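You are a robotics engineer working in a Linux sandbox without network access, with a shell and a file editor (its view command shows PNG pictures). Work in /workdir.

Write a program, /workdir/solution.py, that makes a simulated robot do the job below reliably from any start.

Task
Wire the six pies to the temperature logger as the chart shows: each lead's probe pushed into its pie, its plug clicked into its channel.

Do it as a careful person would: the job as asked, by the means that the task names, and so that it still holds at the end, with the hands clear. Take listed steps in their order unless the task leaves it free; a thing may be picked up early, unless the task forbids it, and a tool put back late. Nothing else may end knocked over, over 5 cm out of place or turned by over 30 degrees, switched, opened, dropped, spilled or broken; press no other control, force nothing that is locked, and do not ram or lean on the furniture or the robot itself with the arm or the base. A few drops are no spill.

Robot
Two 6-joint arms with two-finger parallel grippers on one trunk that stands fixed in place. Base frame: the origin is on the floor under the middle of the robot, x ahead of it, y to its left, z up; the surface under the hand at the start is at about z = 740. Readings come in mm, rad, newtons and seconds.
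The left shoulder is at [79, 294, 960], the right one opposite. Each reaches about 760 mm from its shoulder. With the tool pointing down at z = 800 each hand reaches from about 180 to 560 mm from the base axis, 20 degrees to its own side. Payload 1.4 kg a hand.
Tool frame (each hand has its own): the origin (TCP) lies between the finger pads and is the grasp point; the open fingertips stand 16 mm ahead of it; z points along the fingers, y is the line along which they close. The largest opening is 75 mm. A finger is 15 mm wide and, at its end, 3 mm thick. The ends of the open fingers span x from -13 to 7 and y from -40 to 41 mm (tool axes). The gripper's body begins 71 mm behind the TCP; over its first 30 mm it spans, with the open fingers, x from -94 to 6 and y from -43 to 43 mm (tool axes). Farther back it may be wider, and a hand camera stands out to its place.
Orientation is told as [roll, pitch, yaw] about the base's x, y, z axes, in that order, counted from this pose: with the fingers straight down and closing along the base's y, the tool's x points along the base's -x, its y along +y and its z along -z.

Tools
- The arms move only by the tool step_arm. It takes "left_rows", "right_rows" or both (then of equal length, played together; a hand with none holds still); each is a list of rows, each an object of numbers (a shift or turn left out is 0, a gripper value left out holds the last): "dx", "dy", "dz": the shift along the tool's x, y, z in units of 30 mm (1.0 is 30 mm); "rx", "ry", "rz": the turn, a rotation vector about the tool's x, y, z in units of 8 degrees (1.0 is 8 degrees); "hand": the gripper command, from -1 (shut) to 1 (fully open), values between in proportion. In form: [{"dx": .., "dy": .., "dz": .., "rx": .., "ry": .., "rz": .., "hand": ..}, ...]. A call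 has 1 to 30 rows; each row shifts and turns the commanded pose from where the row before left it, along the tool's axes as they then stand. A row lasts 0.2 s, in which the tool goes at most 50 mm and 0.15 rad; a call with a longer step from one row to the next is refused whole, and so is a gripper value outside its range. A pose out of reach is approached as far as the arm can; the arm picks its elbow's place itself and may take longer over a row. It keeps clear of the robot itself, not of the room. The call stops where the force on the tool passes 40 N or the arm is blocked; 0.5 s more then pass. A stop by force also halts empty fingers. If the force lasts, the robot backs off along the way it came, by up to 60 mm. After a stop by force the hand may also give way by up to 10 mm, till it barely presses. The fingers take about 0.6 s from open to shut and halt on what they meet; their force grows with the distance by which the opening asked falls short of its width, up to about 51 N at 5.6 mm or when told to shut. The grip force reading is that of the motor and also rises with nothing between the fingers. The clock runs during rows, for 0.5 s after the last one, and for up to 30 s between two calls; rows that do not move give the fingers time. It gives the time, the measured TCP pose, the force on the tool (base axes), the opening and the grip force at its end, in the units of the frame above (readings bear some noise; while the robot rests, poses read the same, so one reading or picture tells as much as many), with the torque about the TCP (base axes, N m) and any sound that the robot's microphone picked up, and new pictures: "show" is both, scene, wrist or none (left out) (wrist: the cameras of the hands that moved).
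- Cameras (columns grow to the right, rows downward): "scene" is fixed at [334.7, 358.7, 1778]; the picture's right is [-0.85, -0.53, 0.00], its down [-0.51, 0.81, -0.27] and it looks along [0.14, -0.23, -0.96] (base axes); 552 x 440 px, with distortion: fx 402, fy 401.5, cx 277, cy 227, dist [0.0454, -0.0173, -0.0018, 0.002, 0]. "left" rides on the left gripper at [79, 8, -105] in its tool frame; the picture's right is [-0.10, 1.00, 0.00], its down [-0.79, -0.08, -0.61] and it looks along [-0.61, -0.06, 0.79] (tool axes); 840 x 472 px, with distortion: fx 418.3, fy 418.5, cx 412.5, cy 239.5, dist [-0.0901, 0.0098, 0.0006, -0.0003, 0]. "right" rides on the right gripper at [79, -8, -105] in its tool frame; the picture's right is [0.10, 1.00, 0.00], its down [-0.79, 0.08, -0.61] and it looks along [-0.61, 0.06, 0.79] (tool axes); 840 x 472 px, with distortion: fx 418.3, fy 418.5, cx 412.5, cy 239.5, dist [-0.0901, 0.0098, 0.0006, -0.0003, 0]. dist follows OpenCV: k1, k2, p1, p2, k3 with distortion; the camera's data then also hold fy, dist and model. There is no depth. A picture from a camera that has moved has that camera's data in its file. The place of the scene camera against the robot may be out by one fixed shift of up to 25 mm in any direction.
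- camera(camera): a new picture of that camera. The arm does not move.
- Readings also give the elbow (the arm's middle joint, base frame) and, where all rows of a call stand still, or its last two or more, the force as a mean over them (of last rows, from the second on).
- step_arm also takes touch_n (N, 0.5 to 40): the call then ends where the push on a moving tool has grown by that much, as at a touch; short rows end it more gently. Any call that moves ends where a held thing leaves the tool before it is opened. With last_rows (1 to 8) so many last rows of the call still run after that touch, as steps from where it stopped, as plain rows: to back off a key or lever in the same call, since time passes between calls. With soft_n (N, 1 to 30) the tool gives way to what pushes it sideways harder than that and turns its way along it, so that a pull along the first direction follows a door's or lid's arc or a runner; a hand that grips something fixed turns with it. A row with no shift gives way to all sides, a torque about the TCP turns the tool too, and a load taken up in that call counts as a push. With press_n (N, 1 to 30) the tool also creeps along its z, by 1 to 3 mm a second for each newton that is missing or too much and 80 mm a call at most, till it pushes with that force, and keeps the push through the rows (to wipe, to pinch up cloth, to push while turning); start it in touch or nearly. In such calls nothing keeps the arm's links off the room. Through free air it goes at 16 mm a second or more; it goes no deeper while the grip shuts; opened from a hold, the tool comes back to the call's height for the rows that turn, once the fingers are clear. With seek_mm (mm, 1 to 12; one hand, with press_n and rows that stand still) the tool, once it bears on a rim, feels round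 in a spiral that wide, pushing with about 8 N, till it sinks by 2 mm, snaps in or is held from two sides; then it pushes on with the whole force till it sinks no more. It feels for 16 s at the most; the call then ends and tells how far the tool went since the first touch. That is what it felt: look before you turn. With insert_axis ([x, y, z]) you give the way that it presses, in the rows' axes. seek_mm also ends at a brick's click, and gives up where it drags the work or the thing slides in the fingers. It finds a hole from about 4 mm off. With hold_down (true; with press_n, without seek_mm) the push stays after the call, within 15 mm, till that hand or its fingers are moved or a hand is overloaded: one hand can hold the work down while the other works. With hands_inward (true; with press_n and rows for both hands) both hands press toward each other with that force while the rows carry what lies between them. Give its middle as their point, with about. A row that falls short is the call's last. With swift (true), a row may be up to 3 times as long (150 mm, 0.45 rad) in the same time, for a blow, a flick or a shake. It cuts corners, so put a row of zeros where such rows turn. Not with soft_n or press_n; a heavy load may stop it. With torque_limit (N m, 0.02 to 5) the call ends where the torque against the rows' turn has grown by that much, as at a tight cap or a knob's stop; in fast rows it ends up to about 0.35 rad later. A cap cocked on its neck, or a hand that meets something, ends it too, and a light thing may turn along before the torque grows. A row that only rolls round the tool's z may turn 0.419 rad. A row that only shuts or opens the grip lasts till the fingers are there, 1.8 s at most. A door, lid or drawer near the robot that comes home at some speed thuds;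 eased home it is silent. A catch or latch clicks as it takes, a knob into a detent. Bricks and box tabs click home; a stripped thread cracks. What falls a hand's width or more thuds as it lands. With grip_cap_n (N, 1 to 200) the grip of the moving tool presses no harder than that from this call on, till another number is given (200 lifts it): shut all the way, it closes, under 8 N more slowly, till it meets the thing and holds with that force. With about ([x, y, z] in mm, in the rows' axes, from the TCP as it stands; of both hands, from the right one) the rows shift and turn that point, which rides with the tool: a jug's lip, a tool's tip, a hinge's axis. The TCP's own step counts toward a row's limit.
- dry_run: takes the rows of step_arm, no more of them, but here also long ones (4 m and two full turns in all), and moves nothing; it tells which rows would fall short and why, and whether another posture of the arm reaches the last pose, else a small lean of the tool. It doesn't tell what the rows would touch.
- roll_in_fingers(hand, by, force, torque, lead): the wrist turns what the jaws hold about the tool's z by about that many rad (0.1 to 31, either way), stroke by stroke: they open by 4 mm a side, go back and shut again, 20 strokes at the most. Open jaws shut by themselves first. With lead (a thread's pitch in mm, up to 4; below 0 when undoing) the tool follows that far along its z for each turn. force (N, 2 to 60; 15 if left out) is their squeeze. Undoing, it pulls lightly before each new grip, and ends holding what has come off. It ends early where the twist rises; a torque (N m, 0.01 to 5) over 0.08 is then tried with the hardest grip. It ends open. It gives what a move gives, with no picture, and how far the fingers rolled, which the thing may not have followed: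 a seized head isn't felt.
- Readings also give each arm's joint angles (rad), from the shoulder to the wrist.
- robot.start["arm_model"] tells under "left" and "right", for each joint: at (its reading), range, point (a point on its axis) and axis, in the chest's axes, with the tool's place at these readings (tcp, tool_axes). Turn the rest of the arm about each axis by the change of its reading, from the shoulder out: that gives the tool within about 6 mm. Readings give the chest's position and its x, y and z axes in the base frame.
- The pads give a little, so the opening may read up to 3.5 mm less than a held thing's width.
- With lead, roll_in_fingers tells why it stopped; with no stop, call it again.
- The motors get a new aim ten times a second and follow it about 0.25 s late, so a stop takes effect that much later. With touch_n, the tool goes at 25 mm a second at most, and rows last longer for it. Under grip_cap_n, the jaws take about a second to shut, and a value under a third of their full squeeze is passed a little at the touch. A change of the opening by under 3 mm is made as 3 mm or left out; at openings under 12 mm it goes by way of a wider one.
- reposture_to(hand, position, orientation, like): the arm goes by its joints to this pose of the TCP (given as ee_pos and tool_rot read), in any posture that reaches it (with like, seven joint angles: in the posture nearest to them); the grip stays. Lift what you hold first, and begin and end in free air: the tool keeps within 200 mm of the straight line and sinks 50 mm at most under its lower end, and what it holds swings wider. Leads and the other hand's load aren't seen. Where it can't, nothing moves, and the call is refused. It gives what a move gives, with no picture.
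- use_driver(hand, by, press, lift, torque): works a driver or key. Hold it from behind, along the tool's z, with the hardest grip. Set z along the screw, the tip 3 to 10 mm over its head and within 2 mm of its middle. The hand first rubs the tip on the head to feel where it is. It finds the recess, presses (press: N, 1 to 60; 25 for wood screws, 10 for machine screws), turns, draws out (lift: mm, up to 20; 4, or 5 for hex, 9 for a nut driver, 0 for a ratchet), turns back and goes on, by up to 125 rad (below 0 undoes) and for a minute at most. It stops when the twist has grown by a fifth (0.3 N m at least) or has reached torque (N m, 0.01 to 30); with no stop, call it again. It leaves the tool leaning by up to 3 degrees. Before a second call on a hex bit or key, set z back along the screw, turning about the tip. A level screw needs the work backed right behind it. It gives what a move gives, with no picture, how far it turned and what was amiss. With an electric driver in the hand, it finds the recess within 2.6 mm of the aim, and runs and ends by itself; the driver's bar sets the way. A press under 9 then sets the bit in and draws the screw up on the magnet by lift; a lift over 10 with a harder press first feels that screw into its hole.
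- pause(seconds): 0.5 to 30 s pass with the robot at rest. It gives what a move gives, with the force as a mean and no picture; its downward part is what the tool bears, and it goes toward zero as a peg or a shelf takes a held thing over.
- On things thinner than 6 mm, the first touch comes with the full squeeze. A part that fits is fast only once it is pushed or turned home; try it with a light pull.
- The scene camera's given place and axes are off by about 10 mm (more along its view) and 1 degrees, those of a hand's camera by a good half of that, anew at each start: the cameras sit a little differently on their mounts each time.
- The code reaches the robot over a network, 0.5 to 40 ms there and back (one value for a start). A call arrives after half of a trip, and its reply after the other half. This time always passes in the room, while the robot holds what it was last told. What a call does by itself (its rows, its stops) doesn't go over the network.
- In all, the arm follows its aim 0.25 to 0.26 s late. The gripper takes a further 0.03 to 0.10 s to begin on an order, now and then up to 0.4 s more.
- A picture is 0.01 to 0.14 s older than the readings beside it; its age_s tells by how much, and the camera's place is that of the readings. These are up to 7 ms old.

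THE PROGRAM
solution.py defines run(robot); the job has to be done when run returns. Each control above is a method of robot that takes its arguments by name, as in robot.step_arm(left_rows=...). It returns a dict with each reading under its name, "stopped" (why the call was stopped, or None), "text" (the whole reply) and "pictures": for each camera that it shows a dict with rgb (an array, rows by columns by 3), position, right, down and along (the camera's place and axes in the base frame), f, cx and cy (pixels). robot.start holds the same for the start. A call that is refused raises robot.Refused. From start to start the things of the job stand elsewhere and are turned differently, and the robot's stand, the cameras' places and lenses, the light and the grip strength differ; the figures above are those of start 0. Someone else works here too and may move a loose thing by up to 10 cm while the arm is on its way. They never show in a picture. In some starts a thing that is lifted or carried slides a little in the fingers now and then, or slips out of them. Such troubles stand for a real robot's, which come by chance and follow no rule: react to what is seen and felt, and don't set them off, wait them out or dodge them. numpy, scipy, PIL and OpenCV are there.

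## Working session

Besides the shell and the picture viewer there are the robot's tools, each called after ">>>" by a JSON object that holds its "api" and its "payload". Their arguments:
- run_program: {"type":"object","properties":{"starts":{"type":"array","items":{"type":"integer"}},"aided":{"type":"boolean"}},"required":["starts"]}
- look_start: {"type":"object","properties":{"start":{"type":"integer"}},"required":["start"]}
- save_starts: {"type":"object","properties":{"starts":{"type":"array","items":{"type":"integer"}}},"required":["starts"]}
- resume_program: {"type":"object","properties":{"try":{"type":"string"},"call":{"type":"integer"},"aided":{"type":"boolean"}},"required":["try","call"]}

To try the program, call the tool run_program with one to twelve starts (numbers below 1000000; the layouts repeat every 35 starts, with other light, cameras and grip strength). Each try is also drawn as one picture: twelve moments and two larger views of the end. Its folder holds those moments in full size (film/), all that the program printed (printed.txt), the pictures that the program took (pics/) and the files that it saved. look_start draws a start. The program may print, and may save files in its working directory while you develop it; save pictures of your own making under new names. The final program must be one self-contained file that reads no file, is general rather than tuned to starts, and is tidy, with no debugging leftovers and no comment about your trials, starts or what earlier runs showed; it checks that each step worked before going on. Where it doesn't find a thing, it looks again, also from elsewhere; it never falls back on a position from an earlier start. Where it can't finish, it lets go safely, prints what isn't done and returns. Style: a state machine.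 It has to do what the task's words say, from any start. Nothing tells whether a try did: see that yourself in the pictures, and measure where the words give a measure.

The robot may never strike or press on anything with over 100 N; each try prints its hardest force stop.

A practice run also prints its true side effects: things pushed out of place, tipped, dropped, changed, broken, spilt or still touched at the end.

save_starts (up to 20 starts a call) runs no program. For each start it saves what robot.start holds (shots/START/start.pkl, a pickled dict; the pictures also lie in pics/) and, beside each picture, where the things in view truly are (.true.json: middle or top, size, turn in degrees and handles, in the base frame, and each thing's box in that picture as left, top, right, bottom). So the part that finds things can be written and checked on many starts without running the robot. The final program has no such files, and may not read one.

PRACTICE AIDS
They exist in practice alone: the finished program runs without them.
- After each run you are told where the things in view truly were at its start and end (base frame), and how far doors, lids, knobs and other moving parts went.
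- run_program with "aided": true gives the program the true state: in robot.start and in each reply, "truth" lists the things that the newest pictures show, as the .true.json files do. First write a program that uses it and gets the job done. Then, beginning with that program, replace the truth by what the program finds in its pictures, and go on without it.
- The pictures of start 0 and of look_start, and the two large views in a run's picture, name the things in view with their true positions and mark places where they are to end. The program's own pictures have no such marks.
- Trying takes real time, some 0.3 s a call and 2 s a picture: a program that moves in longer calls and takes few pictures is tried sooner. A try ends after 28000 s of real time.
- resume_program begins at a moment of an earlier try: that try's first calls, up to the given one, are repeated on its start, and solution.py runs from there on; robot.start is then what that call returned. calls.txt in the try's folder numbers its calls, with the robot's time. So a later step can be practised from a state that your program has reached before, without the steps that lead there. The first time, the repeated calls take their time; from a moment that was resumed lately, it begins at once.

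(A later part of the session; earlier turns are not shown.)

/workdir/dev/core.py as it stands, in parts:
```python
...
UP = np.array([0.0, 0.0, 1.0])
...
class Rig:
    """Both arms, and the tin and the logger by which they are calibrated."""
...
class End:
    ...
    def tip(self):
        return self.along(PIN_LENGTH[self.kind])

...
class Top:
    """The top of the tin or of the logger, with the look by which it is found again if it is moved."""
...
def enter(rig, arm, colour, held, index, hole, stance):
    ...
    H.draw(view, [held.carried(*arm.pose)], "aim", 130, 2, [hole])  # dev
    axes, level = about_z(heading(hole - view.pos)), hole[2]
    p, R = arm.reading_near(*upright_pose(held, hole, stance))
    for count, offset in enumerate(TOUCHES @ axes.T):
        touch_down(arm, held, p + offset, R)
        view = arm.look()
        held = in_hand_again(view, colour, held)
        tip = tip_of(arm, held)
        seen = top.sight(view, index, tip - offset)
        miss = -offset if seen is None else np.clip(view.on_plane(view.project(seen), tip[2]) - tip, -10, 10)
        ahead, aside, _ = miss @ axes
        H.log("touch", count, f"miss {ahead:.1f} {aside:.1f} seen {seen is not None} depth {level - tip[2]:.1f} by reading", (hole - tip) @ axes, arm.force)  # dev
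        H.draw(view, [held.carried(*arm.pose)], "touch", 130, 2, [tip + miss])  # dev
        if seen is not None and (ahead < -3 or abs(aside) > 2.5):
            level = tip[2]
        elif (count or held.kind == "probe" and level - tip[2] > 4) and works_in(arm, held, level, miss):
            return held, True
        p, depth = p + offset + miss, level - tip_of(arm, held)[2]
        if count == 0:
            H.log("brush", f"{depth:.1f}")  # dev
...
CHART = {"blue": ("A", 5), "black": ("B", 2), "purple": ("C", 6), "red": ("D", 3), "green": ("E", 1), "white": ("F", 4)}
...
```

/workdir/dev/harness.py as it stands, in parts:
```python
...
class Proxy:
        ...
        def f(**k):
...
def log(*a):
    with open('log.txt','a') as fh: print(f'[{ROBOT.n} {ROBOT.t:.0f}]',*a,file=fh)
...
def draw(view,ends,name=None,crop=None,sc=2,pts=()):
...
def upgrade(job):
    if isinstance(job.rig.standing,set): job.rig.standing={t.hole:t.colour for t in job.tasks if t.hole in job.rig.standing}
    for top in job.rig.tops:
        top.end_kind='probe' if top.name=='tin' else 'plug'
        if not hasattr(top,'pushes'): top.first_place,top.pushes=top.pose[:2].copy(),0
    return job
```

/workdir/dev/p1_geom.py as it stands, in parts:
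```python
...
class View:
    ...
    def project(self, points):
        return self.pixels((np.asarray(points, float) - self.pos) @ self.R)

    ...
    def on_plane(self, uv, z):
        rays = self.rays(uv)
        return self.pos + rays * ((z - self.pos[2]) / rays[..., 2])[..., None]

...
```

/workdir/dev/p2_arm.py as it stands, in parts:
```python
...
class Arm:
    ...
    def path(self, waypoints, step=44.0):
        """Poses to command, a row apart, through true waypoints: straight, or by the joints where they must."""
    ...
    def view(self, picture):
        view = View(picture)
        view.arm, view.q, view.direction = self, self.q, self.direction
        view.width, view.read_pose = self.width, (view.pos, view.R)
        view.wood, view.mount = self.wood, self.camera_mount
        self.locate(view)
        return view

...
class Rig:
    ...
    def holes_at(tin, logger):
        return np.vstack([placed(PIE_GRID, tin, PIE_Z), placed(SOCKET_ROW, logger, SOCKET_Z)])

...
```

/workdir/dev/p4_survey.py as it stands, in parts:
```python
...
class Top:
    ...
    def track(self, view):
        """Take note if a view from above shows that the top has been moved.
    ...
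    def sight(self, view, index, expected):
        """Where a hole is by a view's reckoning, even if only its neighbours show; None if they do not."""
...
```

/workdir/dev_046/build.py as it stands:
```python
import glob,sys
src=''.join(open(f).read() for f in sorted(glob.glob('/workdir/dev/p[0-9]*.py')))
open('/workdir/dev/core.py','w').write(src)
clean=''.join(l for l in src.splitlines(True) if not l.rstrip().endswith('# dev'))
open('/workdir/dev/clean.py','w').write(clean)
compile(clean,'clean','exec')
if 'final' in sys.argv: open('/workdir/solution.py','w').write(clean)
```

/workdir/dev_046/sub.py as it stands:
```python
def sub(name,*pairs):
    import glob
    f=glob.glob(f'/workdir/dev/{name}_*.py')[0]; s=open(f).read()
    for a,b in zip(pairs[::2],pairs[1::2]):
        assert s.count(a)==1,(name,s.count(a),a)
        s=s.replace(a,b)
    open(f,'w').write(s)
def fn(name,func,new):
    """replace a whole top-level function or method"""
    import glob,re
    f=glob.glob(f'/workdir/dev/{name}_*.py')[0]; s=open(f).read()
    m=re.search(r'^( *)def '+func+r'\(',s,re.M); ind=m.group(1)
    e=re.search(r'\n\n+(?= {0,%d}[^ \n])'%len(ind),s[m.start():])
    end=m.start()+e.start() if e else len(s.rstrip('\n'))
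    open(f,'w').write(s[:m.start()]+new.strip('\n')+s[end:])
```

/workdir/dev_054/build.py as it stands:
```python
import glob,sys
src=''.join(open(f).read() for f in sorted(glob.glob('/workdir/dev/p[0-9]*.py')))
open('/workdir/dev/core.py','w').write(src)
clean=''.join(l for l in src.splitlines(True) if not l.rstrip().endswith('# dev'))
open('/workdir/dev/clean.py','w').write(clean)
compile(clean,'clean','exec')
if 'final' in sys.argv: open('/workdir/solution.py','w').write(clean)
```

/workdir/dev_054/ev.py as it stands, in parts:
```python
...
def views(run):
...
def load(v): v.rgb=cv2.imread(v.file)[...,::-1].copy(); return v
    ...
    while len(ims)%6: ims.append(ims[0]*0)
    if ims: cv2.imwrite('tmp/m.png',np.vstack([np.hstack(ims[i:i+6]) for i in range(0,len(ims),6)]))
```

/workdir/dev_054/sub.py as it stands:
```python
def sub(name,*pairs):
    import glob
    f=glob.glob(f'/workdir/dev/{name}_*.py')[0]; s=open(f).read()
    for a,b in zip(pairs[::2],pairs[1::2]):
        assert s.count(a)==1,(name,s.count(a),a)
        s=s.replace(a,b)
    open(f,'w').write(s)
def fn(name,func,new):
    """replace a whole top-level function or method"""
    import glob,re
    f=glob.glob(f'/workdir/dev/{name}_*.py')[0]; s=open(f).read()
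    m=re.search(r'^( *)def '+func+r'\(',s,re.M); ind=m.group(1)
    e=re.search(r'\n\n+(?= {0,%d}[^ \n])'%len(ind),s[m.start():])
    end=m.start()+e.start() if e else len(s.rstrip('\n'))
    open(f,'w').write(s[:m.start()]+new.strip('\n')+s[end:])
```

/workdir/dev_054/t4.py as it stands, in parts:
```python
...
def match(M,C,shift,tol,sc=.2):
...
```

```bash
cd /workdir && python3 - <<'E'
import sys,re; sys.path.insert(0,'/workdir/dev')
from sub import *
sub('p7','''        seen = top.sight(view, index, tip - offset)
        miss = -offset if seen is None else np.clip(view.on_plane(view.project(seen), tip[2]) - tip, -10, 10)
''','''        seen = top.sight(view, index, hole)
        before = hole  # dev
        if seen is not None:
            hole = view.on_plane(view.project(seen), tip[2])
        miss = np.clip(hole - tip, -10, 10) * [1, 1, 0]
''','by reading", (hole - tip)','by reading", (before - tip)')
E
python3 dev/build.py; cat > dev/t76.py <<'E'
# replay Top.track
import sys; sys.path.insert(0,'dev')
from ev import *
import re
def one(run):
    vs={v.n:v for v in views(run)}; out=[]; cks=sorted((int(f.split('/')[-1].split('_')[0]),f) for f in glob.glob(f'runs/{run}/ck/*.pkl'))
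    for l in open(f'runs/{run}/log.txt'):
        m=re.match(r'\[(\d+) \d+\] match (\w+) (.*)',l)
        if not m or int(m[1]) not in vs: continue
        v=load(vs[int(m[1])]); job=H.upgrade(pickle.load(open([f for n,f in cks if n<v.n][-1],'rb'))); rig=job.rig; rig.tin,rig.logger=v.tin,v.logger
        top=rig.tops[m[2]=='logger']; L=[]; H.log=lambda *a:L.append(' '.join(map(str,a[2:])))
        p0=top.pose; top.track(v); del v.rgb
        out.append((run,v.n,v.tag,m[2],top.pose is not p0,L))
    return out
if __name__=='__main__':
    from multiprocessing import Pool
    R=sum(Pool(2).map(one,[r[5:] for a in sys.argv[1:] for r in sorted(glob.glob(f'runs/{a}*'))]),[])
    print(len(R)); c={}
    for r in R:
        c[r[0],r[3],r[4]]=c.get((r[0],r[3],r[4]),0)+1
        if r[4] and c[r[0],r[3],r[4]]<4: print(r[0][:3],r[0][9:],*r[1:4],r[5][0][11:-11],'|',r[5][1],'=>',r[5][-1])
E
time python3 dev/t76.py 054 046
```

```text
155
054 525 561 green_plug_hover logger 0.17 votes 0 | [-15.1  35.9   6. ] 0.50 votes -3 doubt 0.22 => [-10.6   0.5   5.9] [0, 2, 4]
054 525 566 green_plug_hover logger 0.48 votes -3 | [  5.9 -35.5   0. ] 0.53 votes 3 doubt 0.22 => [  6.  -35.5  -0.1] [0, 2, 4]
054 525 638 green_plug_hover logger 0.43 votes -3 | [  4.3 -34.2   0. ] 0.48 votes 3 doubt 0.22 => [  4.4 -34.3  -0.3] [0, 2, 4]
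054 525 1089 green_plug_retreat tin 0.66 votes 1 | [-3.  3.  3.] 0.74 votes 3 doubt 0.12 => [-2.7  1.5  3.3] [0, 3, 4]
054 528 528 white_plug_hover logger 0.17 votes 0 | [-12.1   0.8  -9. ] 0.58 votes 1 doubt 0.22 => [-13.2   0.8  -9. ] [3]
054 532 391 black_plug_retreat tin 0.31 votes 0 | [ 7. 12.  9.] 0.79 votes 5 doubt 0.22 => [ 7.8 10.5  8.8] [0, 2, 3, 4, 5]
054 538 1142 green_probe_retreat tin 0.07 votes 0 | [-29.   85.9   3. ] 0.70 votes 1 doubt 0.22 => [-29.5  87.7   3.2] [0]
054 544 1036 red_plug_hover logger 0.16 votes 0 | [-9.8 71.6  3. ] 0.32 votes -1 doubt 0.22 => [-7.4 -0.5  3. ] [2]
054 553 1091 blue_plug_inspect logger 0.25 votes 0 | [ 6.6 -5.3  0. ] 0.50 votes 1 doubt 0.11 => [ 6.7 -4.9  0. ] [4]
046 491 1040 red_plug_inspect tin 0.04 votes 0 | [-11.5  21.3   0. ] 0.67 votes 0 doubt 0.21 => [-11.5  21.3   0. ] []
046 493 394 white_plug_retreat tin 0.09 votes 0 | [-17.2 -17.6  -6. ] 0.77 votes 4 doubt 0.22 => [-16.7 -17.2  -5.1] [0, 2, 3, 4]
046 493 396 white_plug_retreat logger 0.14 votes 1 | [-15.3  -0.   -9. ] 0.73 votes 5 doubt 0.22 => [-15.4   0.5  -8.9] [0, 2, 3, 4, 5]
046 493 1137 red_plug_inspect tin 0.49 votes 0 | [-7.3  4.9  3. ] 0.69 votes 0 doubt 0.15 => [-7.3  4.9  3. ] []
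046 494 637 green_plug_hover logger 0.12 votes 0 | [-12.   -1.2   6. ] 0.47 votes 2 doubt 0.20 => [-11.8  -2.2   6.4] [2, 4]
046 497 353 white_probe_retreat tin 0.27 votes 0 | [ 5.2 13.2  9. ] 0.77 votes 4 doubt 0.22 => [ 5.7 12.6  9. ] [0, 3, 4, 5]
real	0m23.621s
user	0m44.687s
sys	0m1.104s
```

```bash
cd /workdir && python3 dev/t70.py 054 046 040; grep -n "STATE \(blue_probe\)_\(enter\|push\)" runs/054_start592/log.txt; grep -n "STATE \(white_plug\)_\(enter\|push\)" runs/054_start532/log.txt;  grep -n "STATE \(red_plug\)_\(enter\|push\)" runs/054_start544/log.txt; cat dev/t70.py
```

```text
040_start455 black plug 1 0
040_start455 white plug 4 5
040_start459 black plug 1 0
040_start467 blue probe 3 3
040_start486 red plug 2 2
046_start494 black plug 1 0
046_start494 white plug 1 0
046_start519 white plug 2 3
054_start532 white plug 3 3
054_start544 red plug 2 2
054_start556 black plug 1 0
054_start592 blue probe 3 3
36 397
591:[712 653] STATE blue_probe_enter cpu33
609:[733 672] STATE blue_probe_push cpu34
462:[599 602] STATE white_plug_enter cpu32
480:[620 622] STATE white_plug_push cpu32
894:[1044 922] STATE red_plug_enter cpu45
949:[1111 985] STATE red_plug_enter cpu46
1010:[1194 1050] STATE red_plug_push cpu47
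import sys,re,pickle,glob,numpy as np; sys.path.insert(0,'/workdir/dev')
from core import *
n=0;runs=0
for d in sorted(sum((glob.glob(f'runs/{r}_*') for r in sys.argv[1:]),[])):
    try: fh=open(d+'/views.pkl','rb')
    except OSError: continue
    T={};done=set();runs+=1
    while 1:
        try: v=pickle.load(fh)
        except EOFError: break
        if v.tag.endswith('release'): done.add(' '.join(v.tag.split('_')[:2]))
        for t in v.truth or []:
            if t['name'] in done: T.setdefault(t['name'],[]).append(int(t['centre'][2]))
    for k,z in T.items():
        n+=1; s=807 if 'plug' in k else 798
        if max(z[0],z[-1])>s: print(d[5:],k,z[0]-s,z[-1]-s)
print(runs,n)
```

```bash
cd /workdir && cat > dev/crop.py <<'E'
# python3 dev/crop.py run:task ...  crops round the hole for the last hover/enter views and the release view
import sys; sys.path.insert(0,'dev')
from ev import *
rows=[]
for a in sys.argv[1:]:
    run,task=a.split(':'); vs=[v for v in views(run.replace('_','_start')) if v.tag.startswith(task) and v.tag.endswith(('hover','enter','push','release'))]
    c,k=task.split('_'); i="ABCDEF".index(CHART[c][0]) if k=='probe' else 5+CHART[c][1]
    vs=vs[:3]+vs[-2:]; ims=[]
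    for v in vs:
        h=Rig.holes_at(v.tin,v.logger)[i]; rel=v.tag.endswith('release')
        im=cv2.resize(H.draw(load(v),[],None,50 if rel else 150,3 if rel else 1,[h+(0 if rel else 20)*UP]),(300,300)); cv2.putText(im,f'{run} {v.n} {v.tag}',(3,13),0,.45,(0,255,255),1); ims.append(im)
    rows.append(np.hstack(ims))
cv2.imwrite('tmp/m.png',np.vstack(rows))
E
python3 dev/crop.py 054_592:blue_probe 040_467:blue_probe 054_532:white_plug 046_519:white_plug 040_455:white_plug
```

```text
(no output)
```

View /workdir/tmp/m.png

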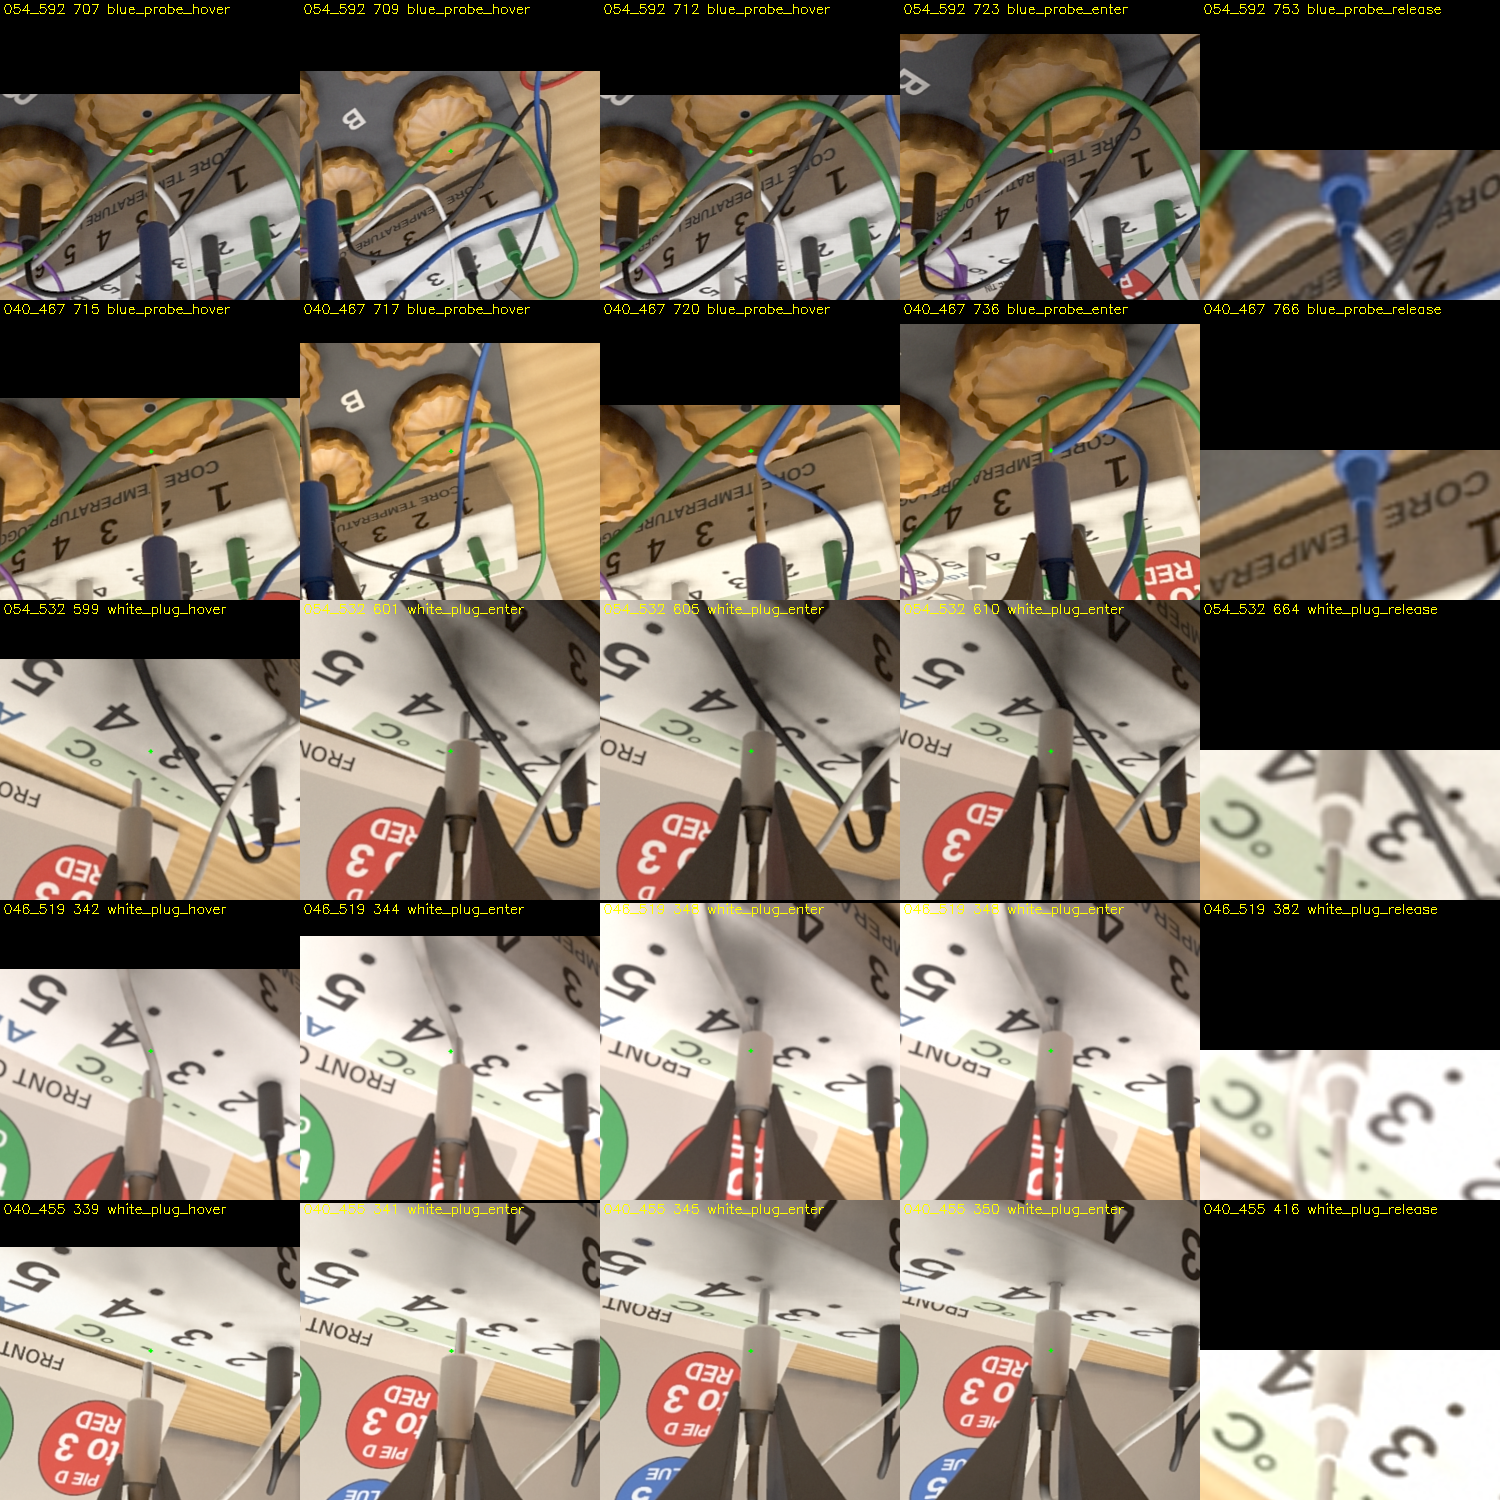

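```bash
cd /workdir; ls dev | head -100; wc -l dev/p*.py; cat dev/p7_insert.py
```

```text
__pycache__
build.py
clean.py
core.py
crop.py
ev.py
harness.py
kin.py
lib.py
mont.py
near.py
p1_geom.py
p2_arm.py
p3_ends.py
p4_survey.py
p5_pick.py
p6_pivot.py
p7_insert.py
p8_job.py
pic.py
plot.py
side.py
st.py
st2.py
st3.py
st4.py
st5.py
st6.py
sub.py
t1.py
t10.py
t11.py
t12.py
t13.py
t14.py
t15.py
t16.py
t17.py
t18.py
t19.py
t2.py
t20.py
t21.py
t22.py
t23.py
t24.py
t25.py
t26.py
t27.py
t28.py
t29.py
t3.py
t30.py
t31.py
t32.py
t33.py
t34.py
t35.py
t36.py
t4.py
t40.py
t41.py
t42.py
t43.py
t44.py
t45.py
t46.py
t47.py
t48.py
t49.py
t5.py
t50.py
t51.py
t52.py
t53.py
t54.py
t55.py
t56.py
t57.py
t58.py
t59.py
t6.py
t60.py
t61.py
t62.py
t63.py
t64.py
t65.py
t66.py
t67.py
t68.py
t69.py
t7.py
t70.py
t71.py
t72.py
t73.py
t74.py
t75.py
t76.py
   327 dev/p1_geom.py
   384 dev/p2_arm.py
   320 dev/p3_ends.py
   312 dev/p4_survey.py
   315 dev/p5_pick.py
   152 dev/p6_pivot.py
   290 dev/p7_insert.py
   245 dev/p8_job.py
    12 dev/pic.py
    13 dev/plot.py
  2370 total


# ---------------------------------------------------------------- putting an end into its hole

FEELING_FORCE = 4.0
TESTING_FORCE = {"plug": 10.0, "probe": 5.5}
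# Where the tip is set down, one touch after the other: beyond the hole as the camera sees it, and to its side.
TOUCHES = np.array([[5, 0, 0], [0, 0, 0], [0, 0, 0], [-2, 0, 0], [2, 0, 0], [-4, 1, 0], [-6, 0, 0], [4, -1, 0]])
OVER_ENDS, OVER_LEADS = 915, 1020        # heights of the TCP that clear the standing ends, and any loop of their leads


def upright_pose(held, tip, stance):
    """Pose of the hand that holds an end with its tip at a point.

    A stance is the hand's compass direction and the degrees by which the end leans from upright along it."""
    yaw, lean = np.moveaxis(stance, -1, 0)
    R = leaning(yaw, swing_of(held))
    R = rot(np.radians(lean)[..., None] * R[..., 1]) @ rot(np.cross(turn(R, held.axis), -UP)) @ R
    return tip - turn(R, held.tip), R


def stances(rig, arm, held, index, leans=(0,)):
    """Stances over a hole, and their merit: 1 with ample room, 0 or less with none."""
    hole, offsets = rig.holes[index], np.array(list(itertools.product(range(-40, 41, 10), leans)), float)
    options = offsets + [heading(hole - arm.base), 0]
    over = lambda height: upright_pose(held, hole + height * UP, options)
    depth = PIN_LENGTH[held.kind]
    q, room = arm.reading_for(*over(-depth - 12))[2:]
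    room = np.minimum(room, arm.room(*over(25)))
    gap = hand_clearance(rig, *over(-depth), RELEASE_OPENING)
    cramped = np.clip(.05 - room_from_frame(*arm.pushing(q, -20 * UP, held.tip), arm.side), 0, .15)
    merit = np.minimum(np.minimum((room - .02) / .07, (gap + 8) / 16), 1) - np.abs(offsets) @ [.005, .25]
    return options, np.where(room > .005, merit - 3 * cramped * np.clip(merit, 0, 1), -2)


def plan_swing(rig, arm, held, index):
    """The least swing that will do for a hole, the one that suits it best, and the largest."""
    swings = np.arange(22, 59, 3)
    merit = stances(rig, arm, swung(held, swings[:, None]), index)[1].max(1)
    good = swings[merit > min(.05, merit.max() - .3)]
    least, most = good.min() - 1, good.max() + 1
    wanted = min(max(31, least + 9), least + .45 * (most - least))
    H.log("swings", merit.round(1).tolist(), least, wanted, most)  # dev
    return min(least, wanted - 5), wanted, min(most + 1, max(42, wanted + 7))


def choose_stance(rig, arm, held, index, tried):
    """The best stance over a hole, if possible one that differs from those that were tried."""
    hole = rig.holes[index]
    options, merit = stances(rig, arm, held, index, leans=(0, -2.5, 2.5, -4.5, 4.5))
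    worn = sum(np.abs(options[:, 0] - stance[0]) < 15 for stance in tried)
    for k in np.argsort(.6 * worn - merit)[:20]:
        H.log("stance", options[k], f"merit {merit[k]:.2f}")  # dev
        heights = 26, -PIN_LENGTH[held.kind] - 15
        if merit[k] > -.8 and arm.reaches(*(upright_pose(held, hole + height * UP, options[k]) for height in heights)):
            return options[k]
    raise Trouble("the hand has no room over the hole")


def hover(rig, arm, held, index, tried):
    """Bring the held end upright over its hole, wherever that is now; the hole's place and the stance."""
    top, moved = rig.tops[index // 6], True
    low = np.interp(swing_of(held), (42, 54), (26, 16))      # any higher, the hole would be out of the picture
    for _ in range(4):
        hole, stance = rig.holes[index], choose_stance(rig, arm, held, index, tried)
        nearer = hole - 60 * unit((hole - arm.base) * [1, 1, 0])
        over = lambda height: nearest_in_reach(arm, *upright_pose(held, hole + height * UP, stance),
                                               upright_pose(swung(held, 55), nearer + height * UP, stance))
        if rig.standing:
            arm.move(over(80), over(50), over(low))
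        else:
            p, R = arm.pose          # a low way drags the lead's other end least
            arm.move(nearest_in_reach(arm, np.r_[p[:2], over(26)[0][2]], R, over(26)), over(26), over(low))
        seen = top.sight(arm.look(), index, hole)
        if not moved or seen is not None and norm(seen - hole) < 8:
            return hole if seen is None else seen, stance
        arm.move(over(80), viewpoint(arm, np.r_[top.pose[:2], top.z], 290, stance[0], 15, ahead=14))
        top.track(arm.look())
        moved = norm(rig.holes[index] - hole) > 5
    raise Trouble("the %s keeps moving" % top.name)


def tip_of(arm, held):
    return held.carried(*arm.pose).tip


def lift_off(arm, height):
    """Read positions that take the tool straight up to a height."""
    p = arm.read_pose[0]
    return np.array([p] + [np.r_[p[:2], height]] * 2)


def touch_down(arm, held, p, R):
    """Set the tip down at a read pose and lean on it lightly.

    It comes in from one side each time, so that the joints' friction and play act alike."""
    way_in = np.array([[-4, 5, 9], [-4, 5, 9], [0, 0, 6], [0, 0, 3], [0, 0, 0], [0, 0, -3], [0, 0, -3]])
    way_in = p + way_in @ about_z(heading(p - arm.base)).T
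    arm.press((np.vstack([lift_off(arm, p[2] + 9), way_in]), R), np.zeros(3))
    arm.press(arm.read_pose, [-FEELING_FORCE * UP] * 2, held.tip)


def brush_aside(arm, p, R):
    """Take the tip round a read pose, just above the top, so that no lead stays where the body would pinch it."""
    radii = np.r_[5, 8, np.full(9, 12), 6]
    circle = radii[:, None] * about_z(heading(arm.read_pose[0] - p) + 45 * np.arange(len(radii)))[..., 0]
    arm.press((np.vstack([lift_off(arm, p[2]), p + circle]), R), np.zeros(3))


def is_caught(arm, held):
    """Whether the tip stays put when it is pushed to either side with hardly any weight on it."""
    p, R = arm.read_pose
    for sign, limit in ((1, 9), (-1, 13)):
        before = arm.read_pose[0]
        arm.press((p, R), [3 * sign * R[:, 1] - 1.5 * UP] * 2, held.tip)
        H.log("caught", f"{abs((arm.read_pose[0] - before) @ R[:, 1]):.1f}", arm.read_pose[0] - p, arm.force)  # dev
        if abs((arm.read_pose[0] - before) @ R[:, 1]) > limit:
            return False
    arm.press((p, R), [-FEELING_FORCE * UP] * 2, held.tip)
    return True


def works_in(arm, held, level, miss):
    """Stir the tip toward a hole close by and push on it; whether it sinks below the top's level and is held there."""
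    down, depth = -FEELING_FORCE * UP, lambda: level - tip_of(arm, held)[2]
    p, R = arm.read_pose
    if depth() < 5:
        sideways = np.r_[np.linspace(1.2, 2.2, 8), 0][:, None] * about_z(45 * np.arange(9))[..., 0]
        arm.press((p + np.clip(miss, -2, 2), R), down + sideways, held.tip)
        H.log("stir", f"{depth():.1f}", arm.read_pose[0] - p, arm.force)  # dev
    if depth() < 1:
        return False
    p, R = arm.read_pose
    arm.press((p - 2.5 * UP, R), [-TESTING_FORCE[held.kind] * UP] * 3, held.tip)
    H.log("sink", f"{depth():.1f}", arm.force)  # dev
    return arm.rig.snapped or depth() > 4.5 and is_caught(arm, held)


def enter(rig, arm, colour, held, index, hole, stance):
    """Try to bring the tip of the held end into its hole; the end in the tool frame, and whether it is in.

    The tip is first set down just beyond the hole, where the camera sees both on one level.
    Each further touch is aimed by what the last one missed."""
    top = rig.tops[index // 6]
    arm.nudge(*upright_pose(held, hole + 13 * UP, stance))
    view = arm.look()
    held, seen = in_hand_again(view, colour, held), top.sight(view, index, hole)
    hole = hole if seen is None else seen
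    H.draw(view, [held.carried(*arm.pose)], "aim", 130, 2, [hole])  # dev
    axes, level = about_z(heading(hole - view.pos)), hole[2]
    p, R = arm.reading_near(*upright_pose(held, hole, stance))
    for count, offset in enumerate(TOUCHES @ axes.T):
        touch_down(arm, held, p + offset, R)
        view = arm.look()
        held = in_hand_again(view, colour, held)
        tip = tip_of(arm, held)
        seen = top.sight(view, index, hole)
        before = hole  # dev
        if seen is not None:
            hole = view.on_plane(view.project(seen), tip[2])
        miss = np.clip(hole - tip, -10, 10) * [1, 1, 0]
        ahead, aside, _ = miss @ axes
        H.log("touch", count, f"miss {ahead:.1f} {aside:.1f} seen {seen is not None} depth {level - tip[2]:.1f} by reading", (before - tip) @ axes, arm.force)  # dev
        H.draw(view, [held.carried(*arm.pose)], "touch", 130, 2, [tip + miss])  # dev
        if seen is not None and (ahead < -3 or abs(aside) > 2.5):
            level = tip[2]
        elif (count or held.kind == "probe" and level - tip[2] > 4) and works_in(arm, held, level, miss):
            return held, True
        p, depth = p + offset + miss, level - tip_of(arm, held)[2]
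        if count == 0:
            H.log("brush", f"{depth:.1f}")  # dev
            brush_aside(arm, np.r_[p[:2], arm.read_pose[0][2] + max(depth + 1, 2)], R)
    arm.press((lift_off(arm, p[2] + 15), R), np.zeros(3))
    return held, False


def strokes(kind, far_to_go):
    """The pushes that take an end home: force, and for each row a lean, its direction and a share of sideways force.

    Leaning takes a binding end through the line of its hole. While it has far to go, that is done gently
    and a little at a time, for the tool lurches aside if it sinks far at once."""
    for force in (12, 16, 20) if kind == "plug" else (8, 12, 16, 20):
        yield (force,)
        for lean, way in itertools.product((3, 5, 7), range(180, 540, 60)):
            if kind == "probe" and force in (12, 16) and far_to_go():
                yield force - 1, (lean, lean), way
    sway, row = np.r_[.5, np.ones(14), .5, 0], np.arange(17)
    for force in (20, 24, 28, 32):
        yield force, 2.5 * sway, 75 * row, .25 * sway[:, None] * about_z(30 * row - 90)[..., 0]


def push_home(rig, arm, held, index):
    """Push an entered end down, harder and harder, until it snaps in and once more; whether it did."""
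    p, R = arm.read_pose
    tip, axes = R @ held.tip, about_z(heading(np.cross(R[:, 1], UP)))
    to_go = lambda: held.carried(*arm.pose).front[2] - rig.holes[index, 2]

    def press(force, lean=(0, 0, 0), way=0, sideways=np.zeros(3), ahead=2):
        leans = rot(np.radians(lean)[:, None] * about_z(way)[..., 0] @ axes.T)
        places = np.r_[p[:2], arm.read_pose[0][2] - ahead] + tip - leans @ tip
        reply = arm.press((places, leans @ R), -force * (UP + sideways @ axes.T), held.tip)
        H.log("press", force, f"depth {PIN_LENGTH[held.kind] - to_go():.1f}", arm.read_pose[0] - p, arm.force, len(lean), reply["stopped"], rig.snapped, *(lean[0], way) if len(lean) == 2 else ())  # dev
        return holding(arm) and not reply["stopped"] and norm((arm.read_pose[0] - places[-1])[:2]) < 7 + force / 4

    for force, *sway in strokes(held.kind, lambda: to_go() > 14):
        if not press(force, *sway):
            break
        if rig.snapped:
            press(min(force + 4, max(force, 24)))
            break
    if holding(arm):
        if force > 12 and arm.force[2] > force / 2:
            press(force / 2, ahead=0)
        press(4, ahead=0)
    arm.relax()
    return rig.snapped


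def take_again(rig, arm, colour, held, index, tip):
    """Grip an end that stands part of the way in its hole; the end in the tool frame, or None if it is not there."""
    held = swung(End(held.kind, GRIP + GRIP_TO_FRONT[held.kind] * UP, UP), swing_of(held))
    stance = choose_stance(rig, arm, held, index, [])
    for back in (110, 45, 22, 8, 0):
        p, R = upright_pose(held, tip, stance)
        if back > 40:
            arm.move(nearest_in_reach(arm, p - back * R[:, 2], R, (p, R)), step=22, opening=RELEASE_OPENING + 4)
        else:
            arm.settle(p - back * R[:, 2], R, tolerance=1.2, rounds=2)
        if 0 < back < 100:
            view, spans = arm.look(), (4 + back // 3, 3 + back // 6)
            found = standing_end(view, colour, held.kind, tip + PIN_LENGTH[held.kind] * UP, spans)
            H.log("standing", back, found.tip - tip, f"q{found.quality:.2f}")  # dev
            H.draw(view, [found], "standing", 100)  # dev
            if found.quality < .35:
                return None
            tip = found.tip
    arm.stay(opening=0, grip_cap_n=FULL_GRIP)
    return in_hand(arm.look(), colour, held, (6, 3, 1, 0, 1), (4, 2.5, 2, .7, 2), trust=.5)


def withdraw(arm):
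    """Open the fingers and draw them back along their length, so that they slip out from under any lead."""
    arm.stay(2, opening=RELEASE_OPENING)
    p, R = arm.pose
    drawn = lambda height: nearest_in_reach(arm, p + R[:, 2] * height / R[2, 2], R, (p + height * UP, R))
    arm.move(drawn(18), step=12)
    arm.move(drawn(45), drawn(OVER_ENDS - p[2]), step=22)


def rise(arm, height):
    """Take the hand up to a height, and somewhat back along its fingers, so that a lead on them slips off their tips."""
    p, R = arm.pose
    way = UP - R[:, 2]
    easy = np.r_[arm.base[:2] + 280 * unit((p - arm.base)[:2]), height], leaning(heading(np.cross(R[:, 1], UP)), 25)
    arm.move(nearest_in_reach(arm, p + way * max(height - p[2], 0) / way[2], R, easy), step=22)


def draw_out(arm):
    """Lift the held end straight up, out of any hole that it is in; whether it came."""
    p, R = arm.pose
    for height in (12, 25, 40):
        arm.nudge(p + height * UP, R, free=False)
        if arm.pose[0][2] - p[2] < height - 11:
            return False
    return True


def tip_logger(rig, arm, held, flat, forces):
    """Pull a plug that is fast in the logger toward the robot, so that the logger's rear comes off the table.

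    flat is the read pose at which it stands flat. The forces follow each other until it has tipped far enough."""
    back, leftward, _ = about_z(rig.logger[2]).T
    moved = lambda: (flat[0] - arm.read_pose[0]) @ back
    for force in forces:
        tipped = rot(-leftward * np.clip(moved() + force / 3, 0, 18) / 70) @ flat[1]
        arm.press((flat[0], tipped), [force * (.5 * UP - back)] * 2, held.grip)
        H.log("tip", force, arm.read_pose[0] - flat[0], arm.force, arm.torque * 10, np.degrees(rotvec(arm.read_pose[1] @ flat[1].T)), arm.width)  # dev
        if force > forces[0] and moved() > 15 or not holding(arm):
            break


def tow(arm, way):
    """Draw the held end along just over the table, unless its lead holds it back; whether it came."""
    p, R = arm.pose
    for distance in range(18, 91, 18):
        arm.nudge(p + distance * way, R, free=False)
        H.log("tow", distance, arm.pose[0] - p, arm.force)  # dev
        if (arm.pose[0] - p) @ way < distance - 25:
            return False
    return True
```

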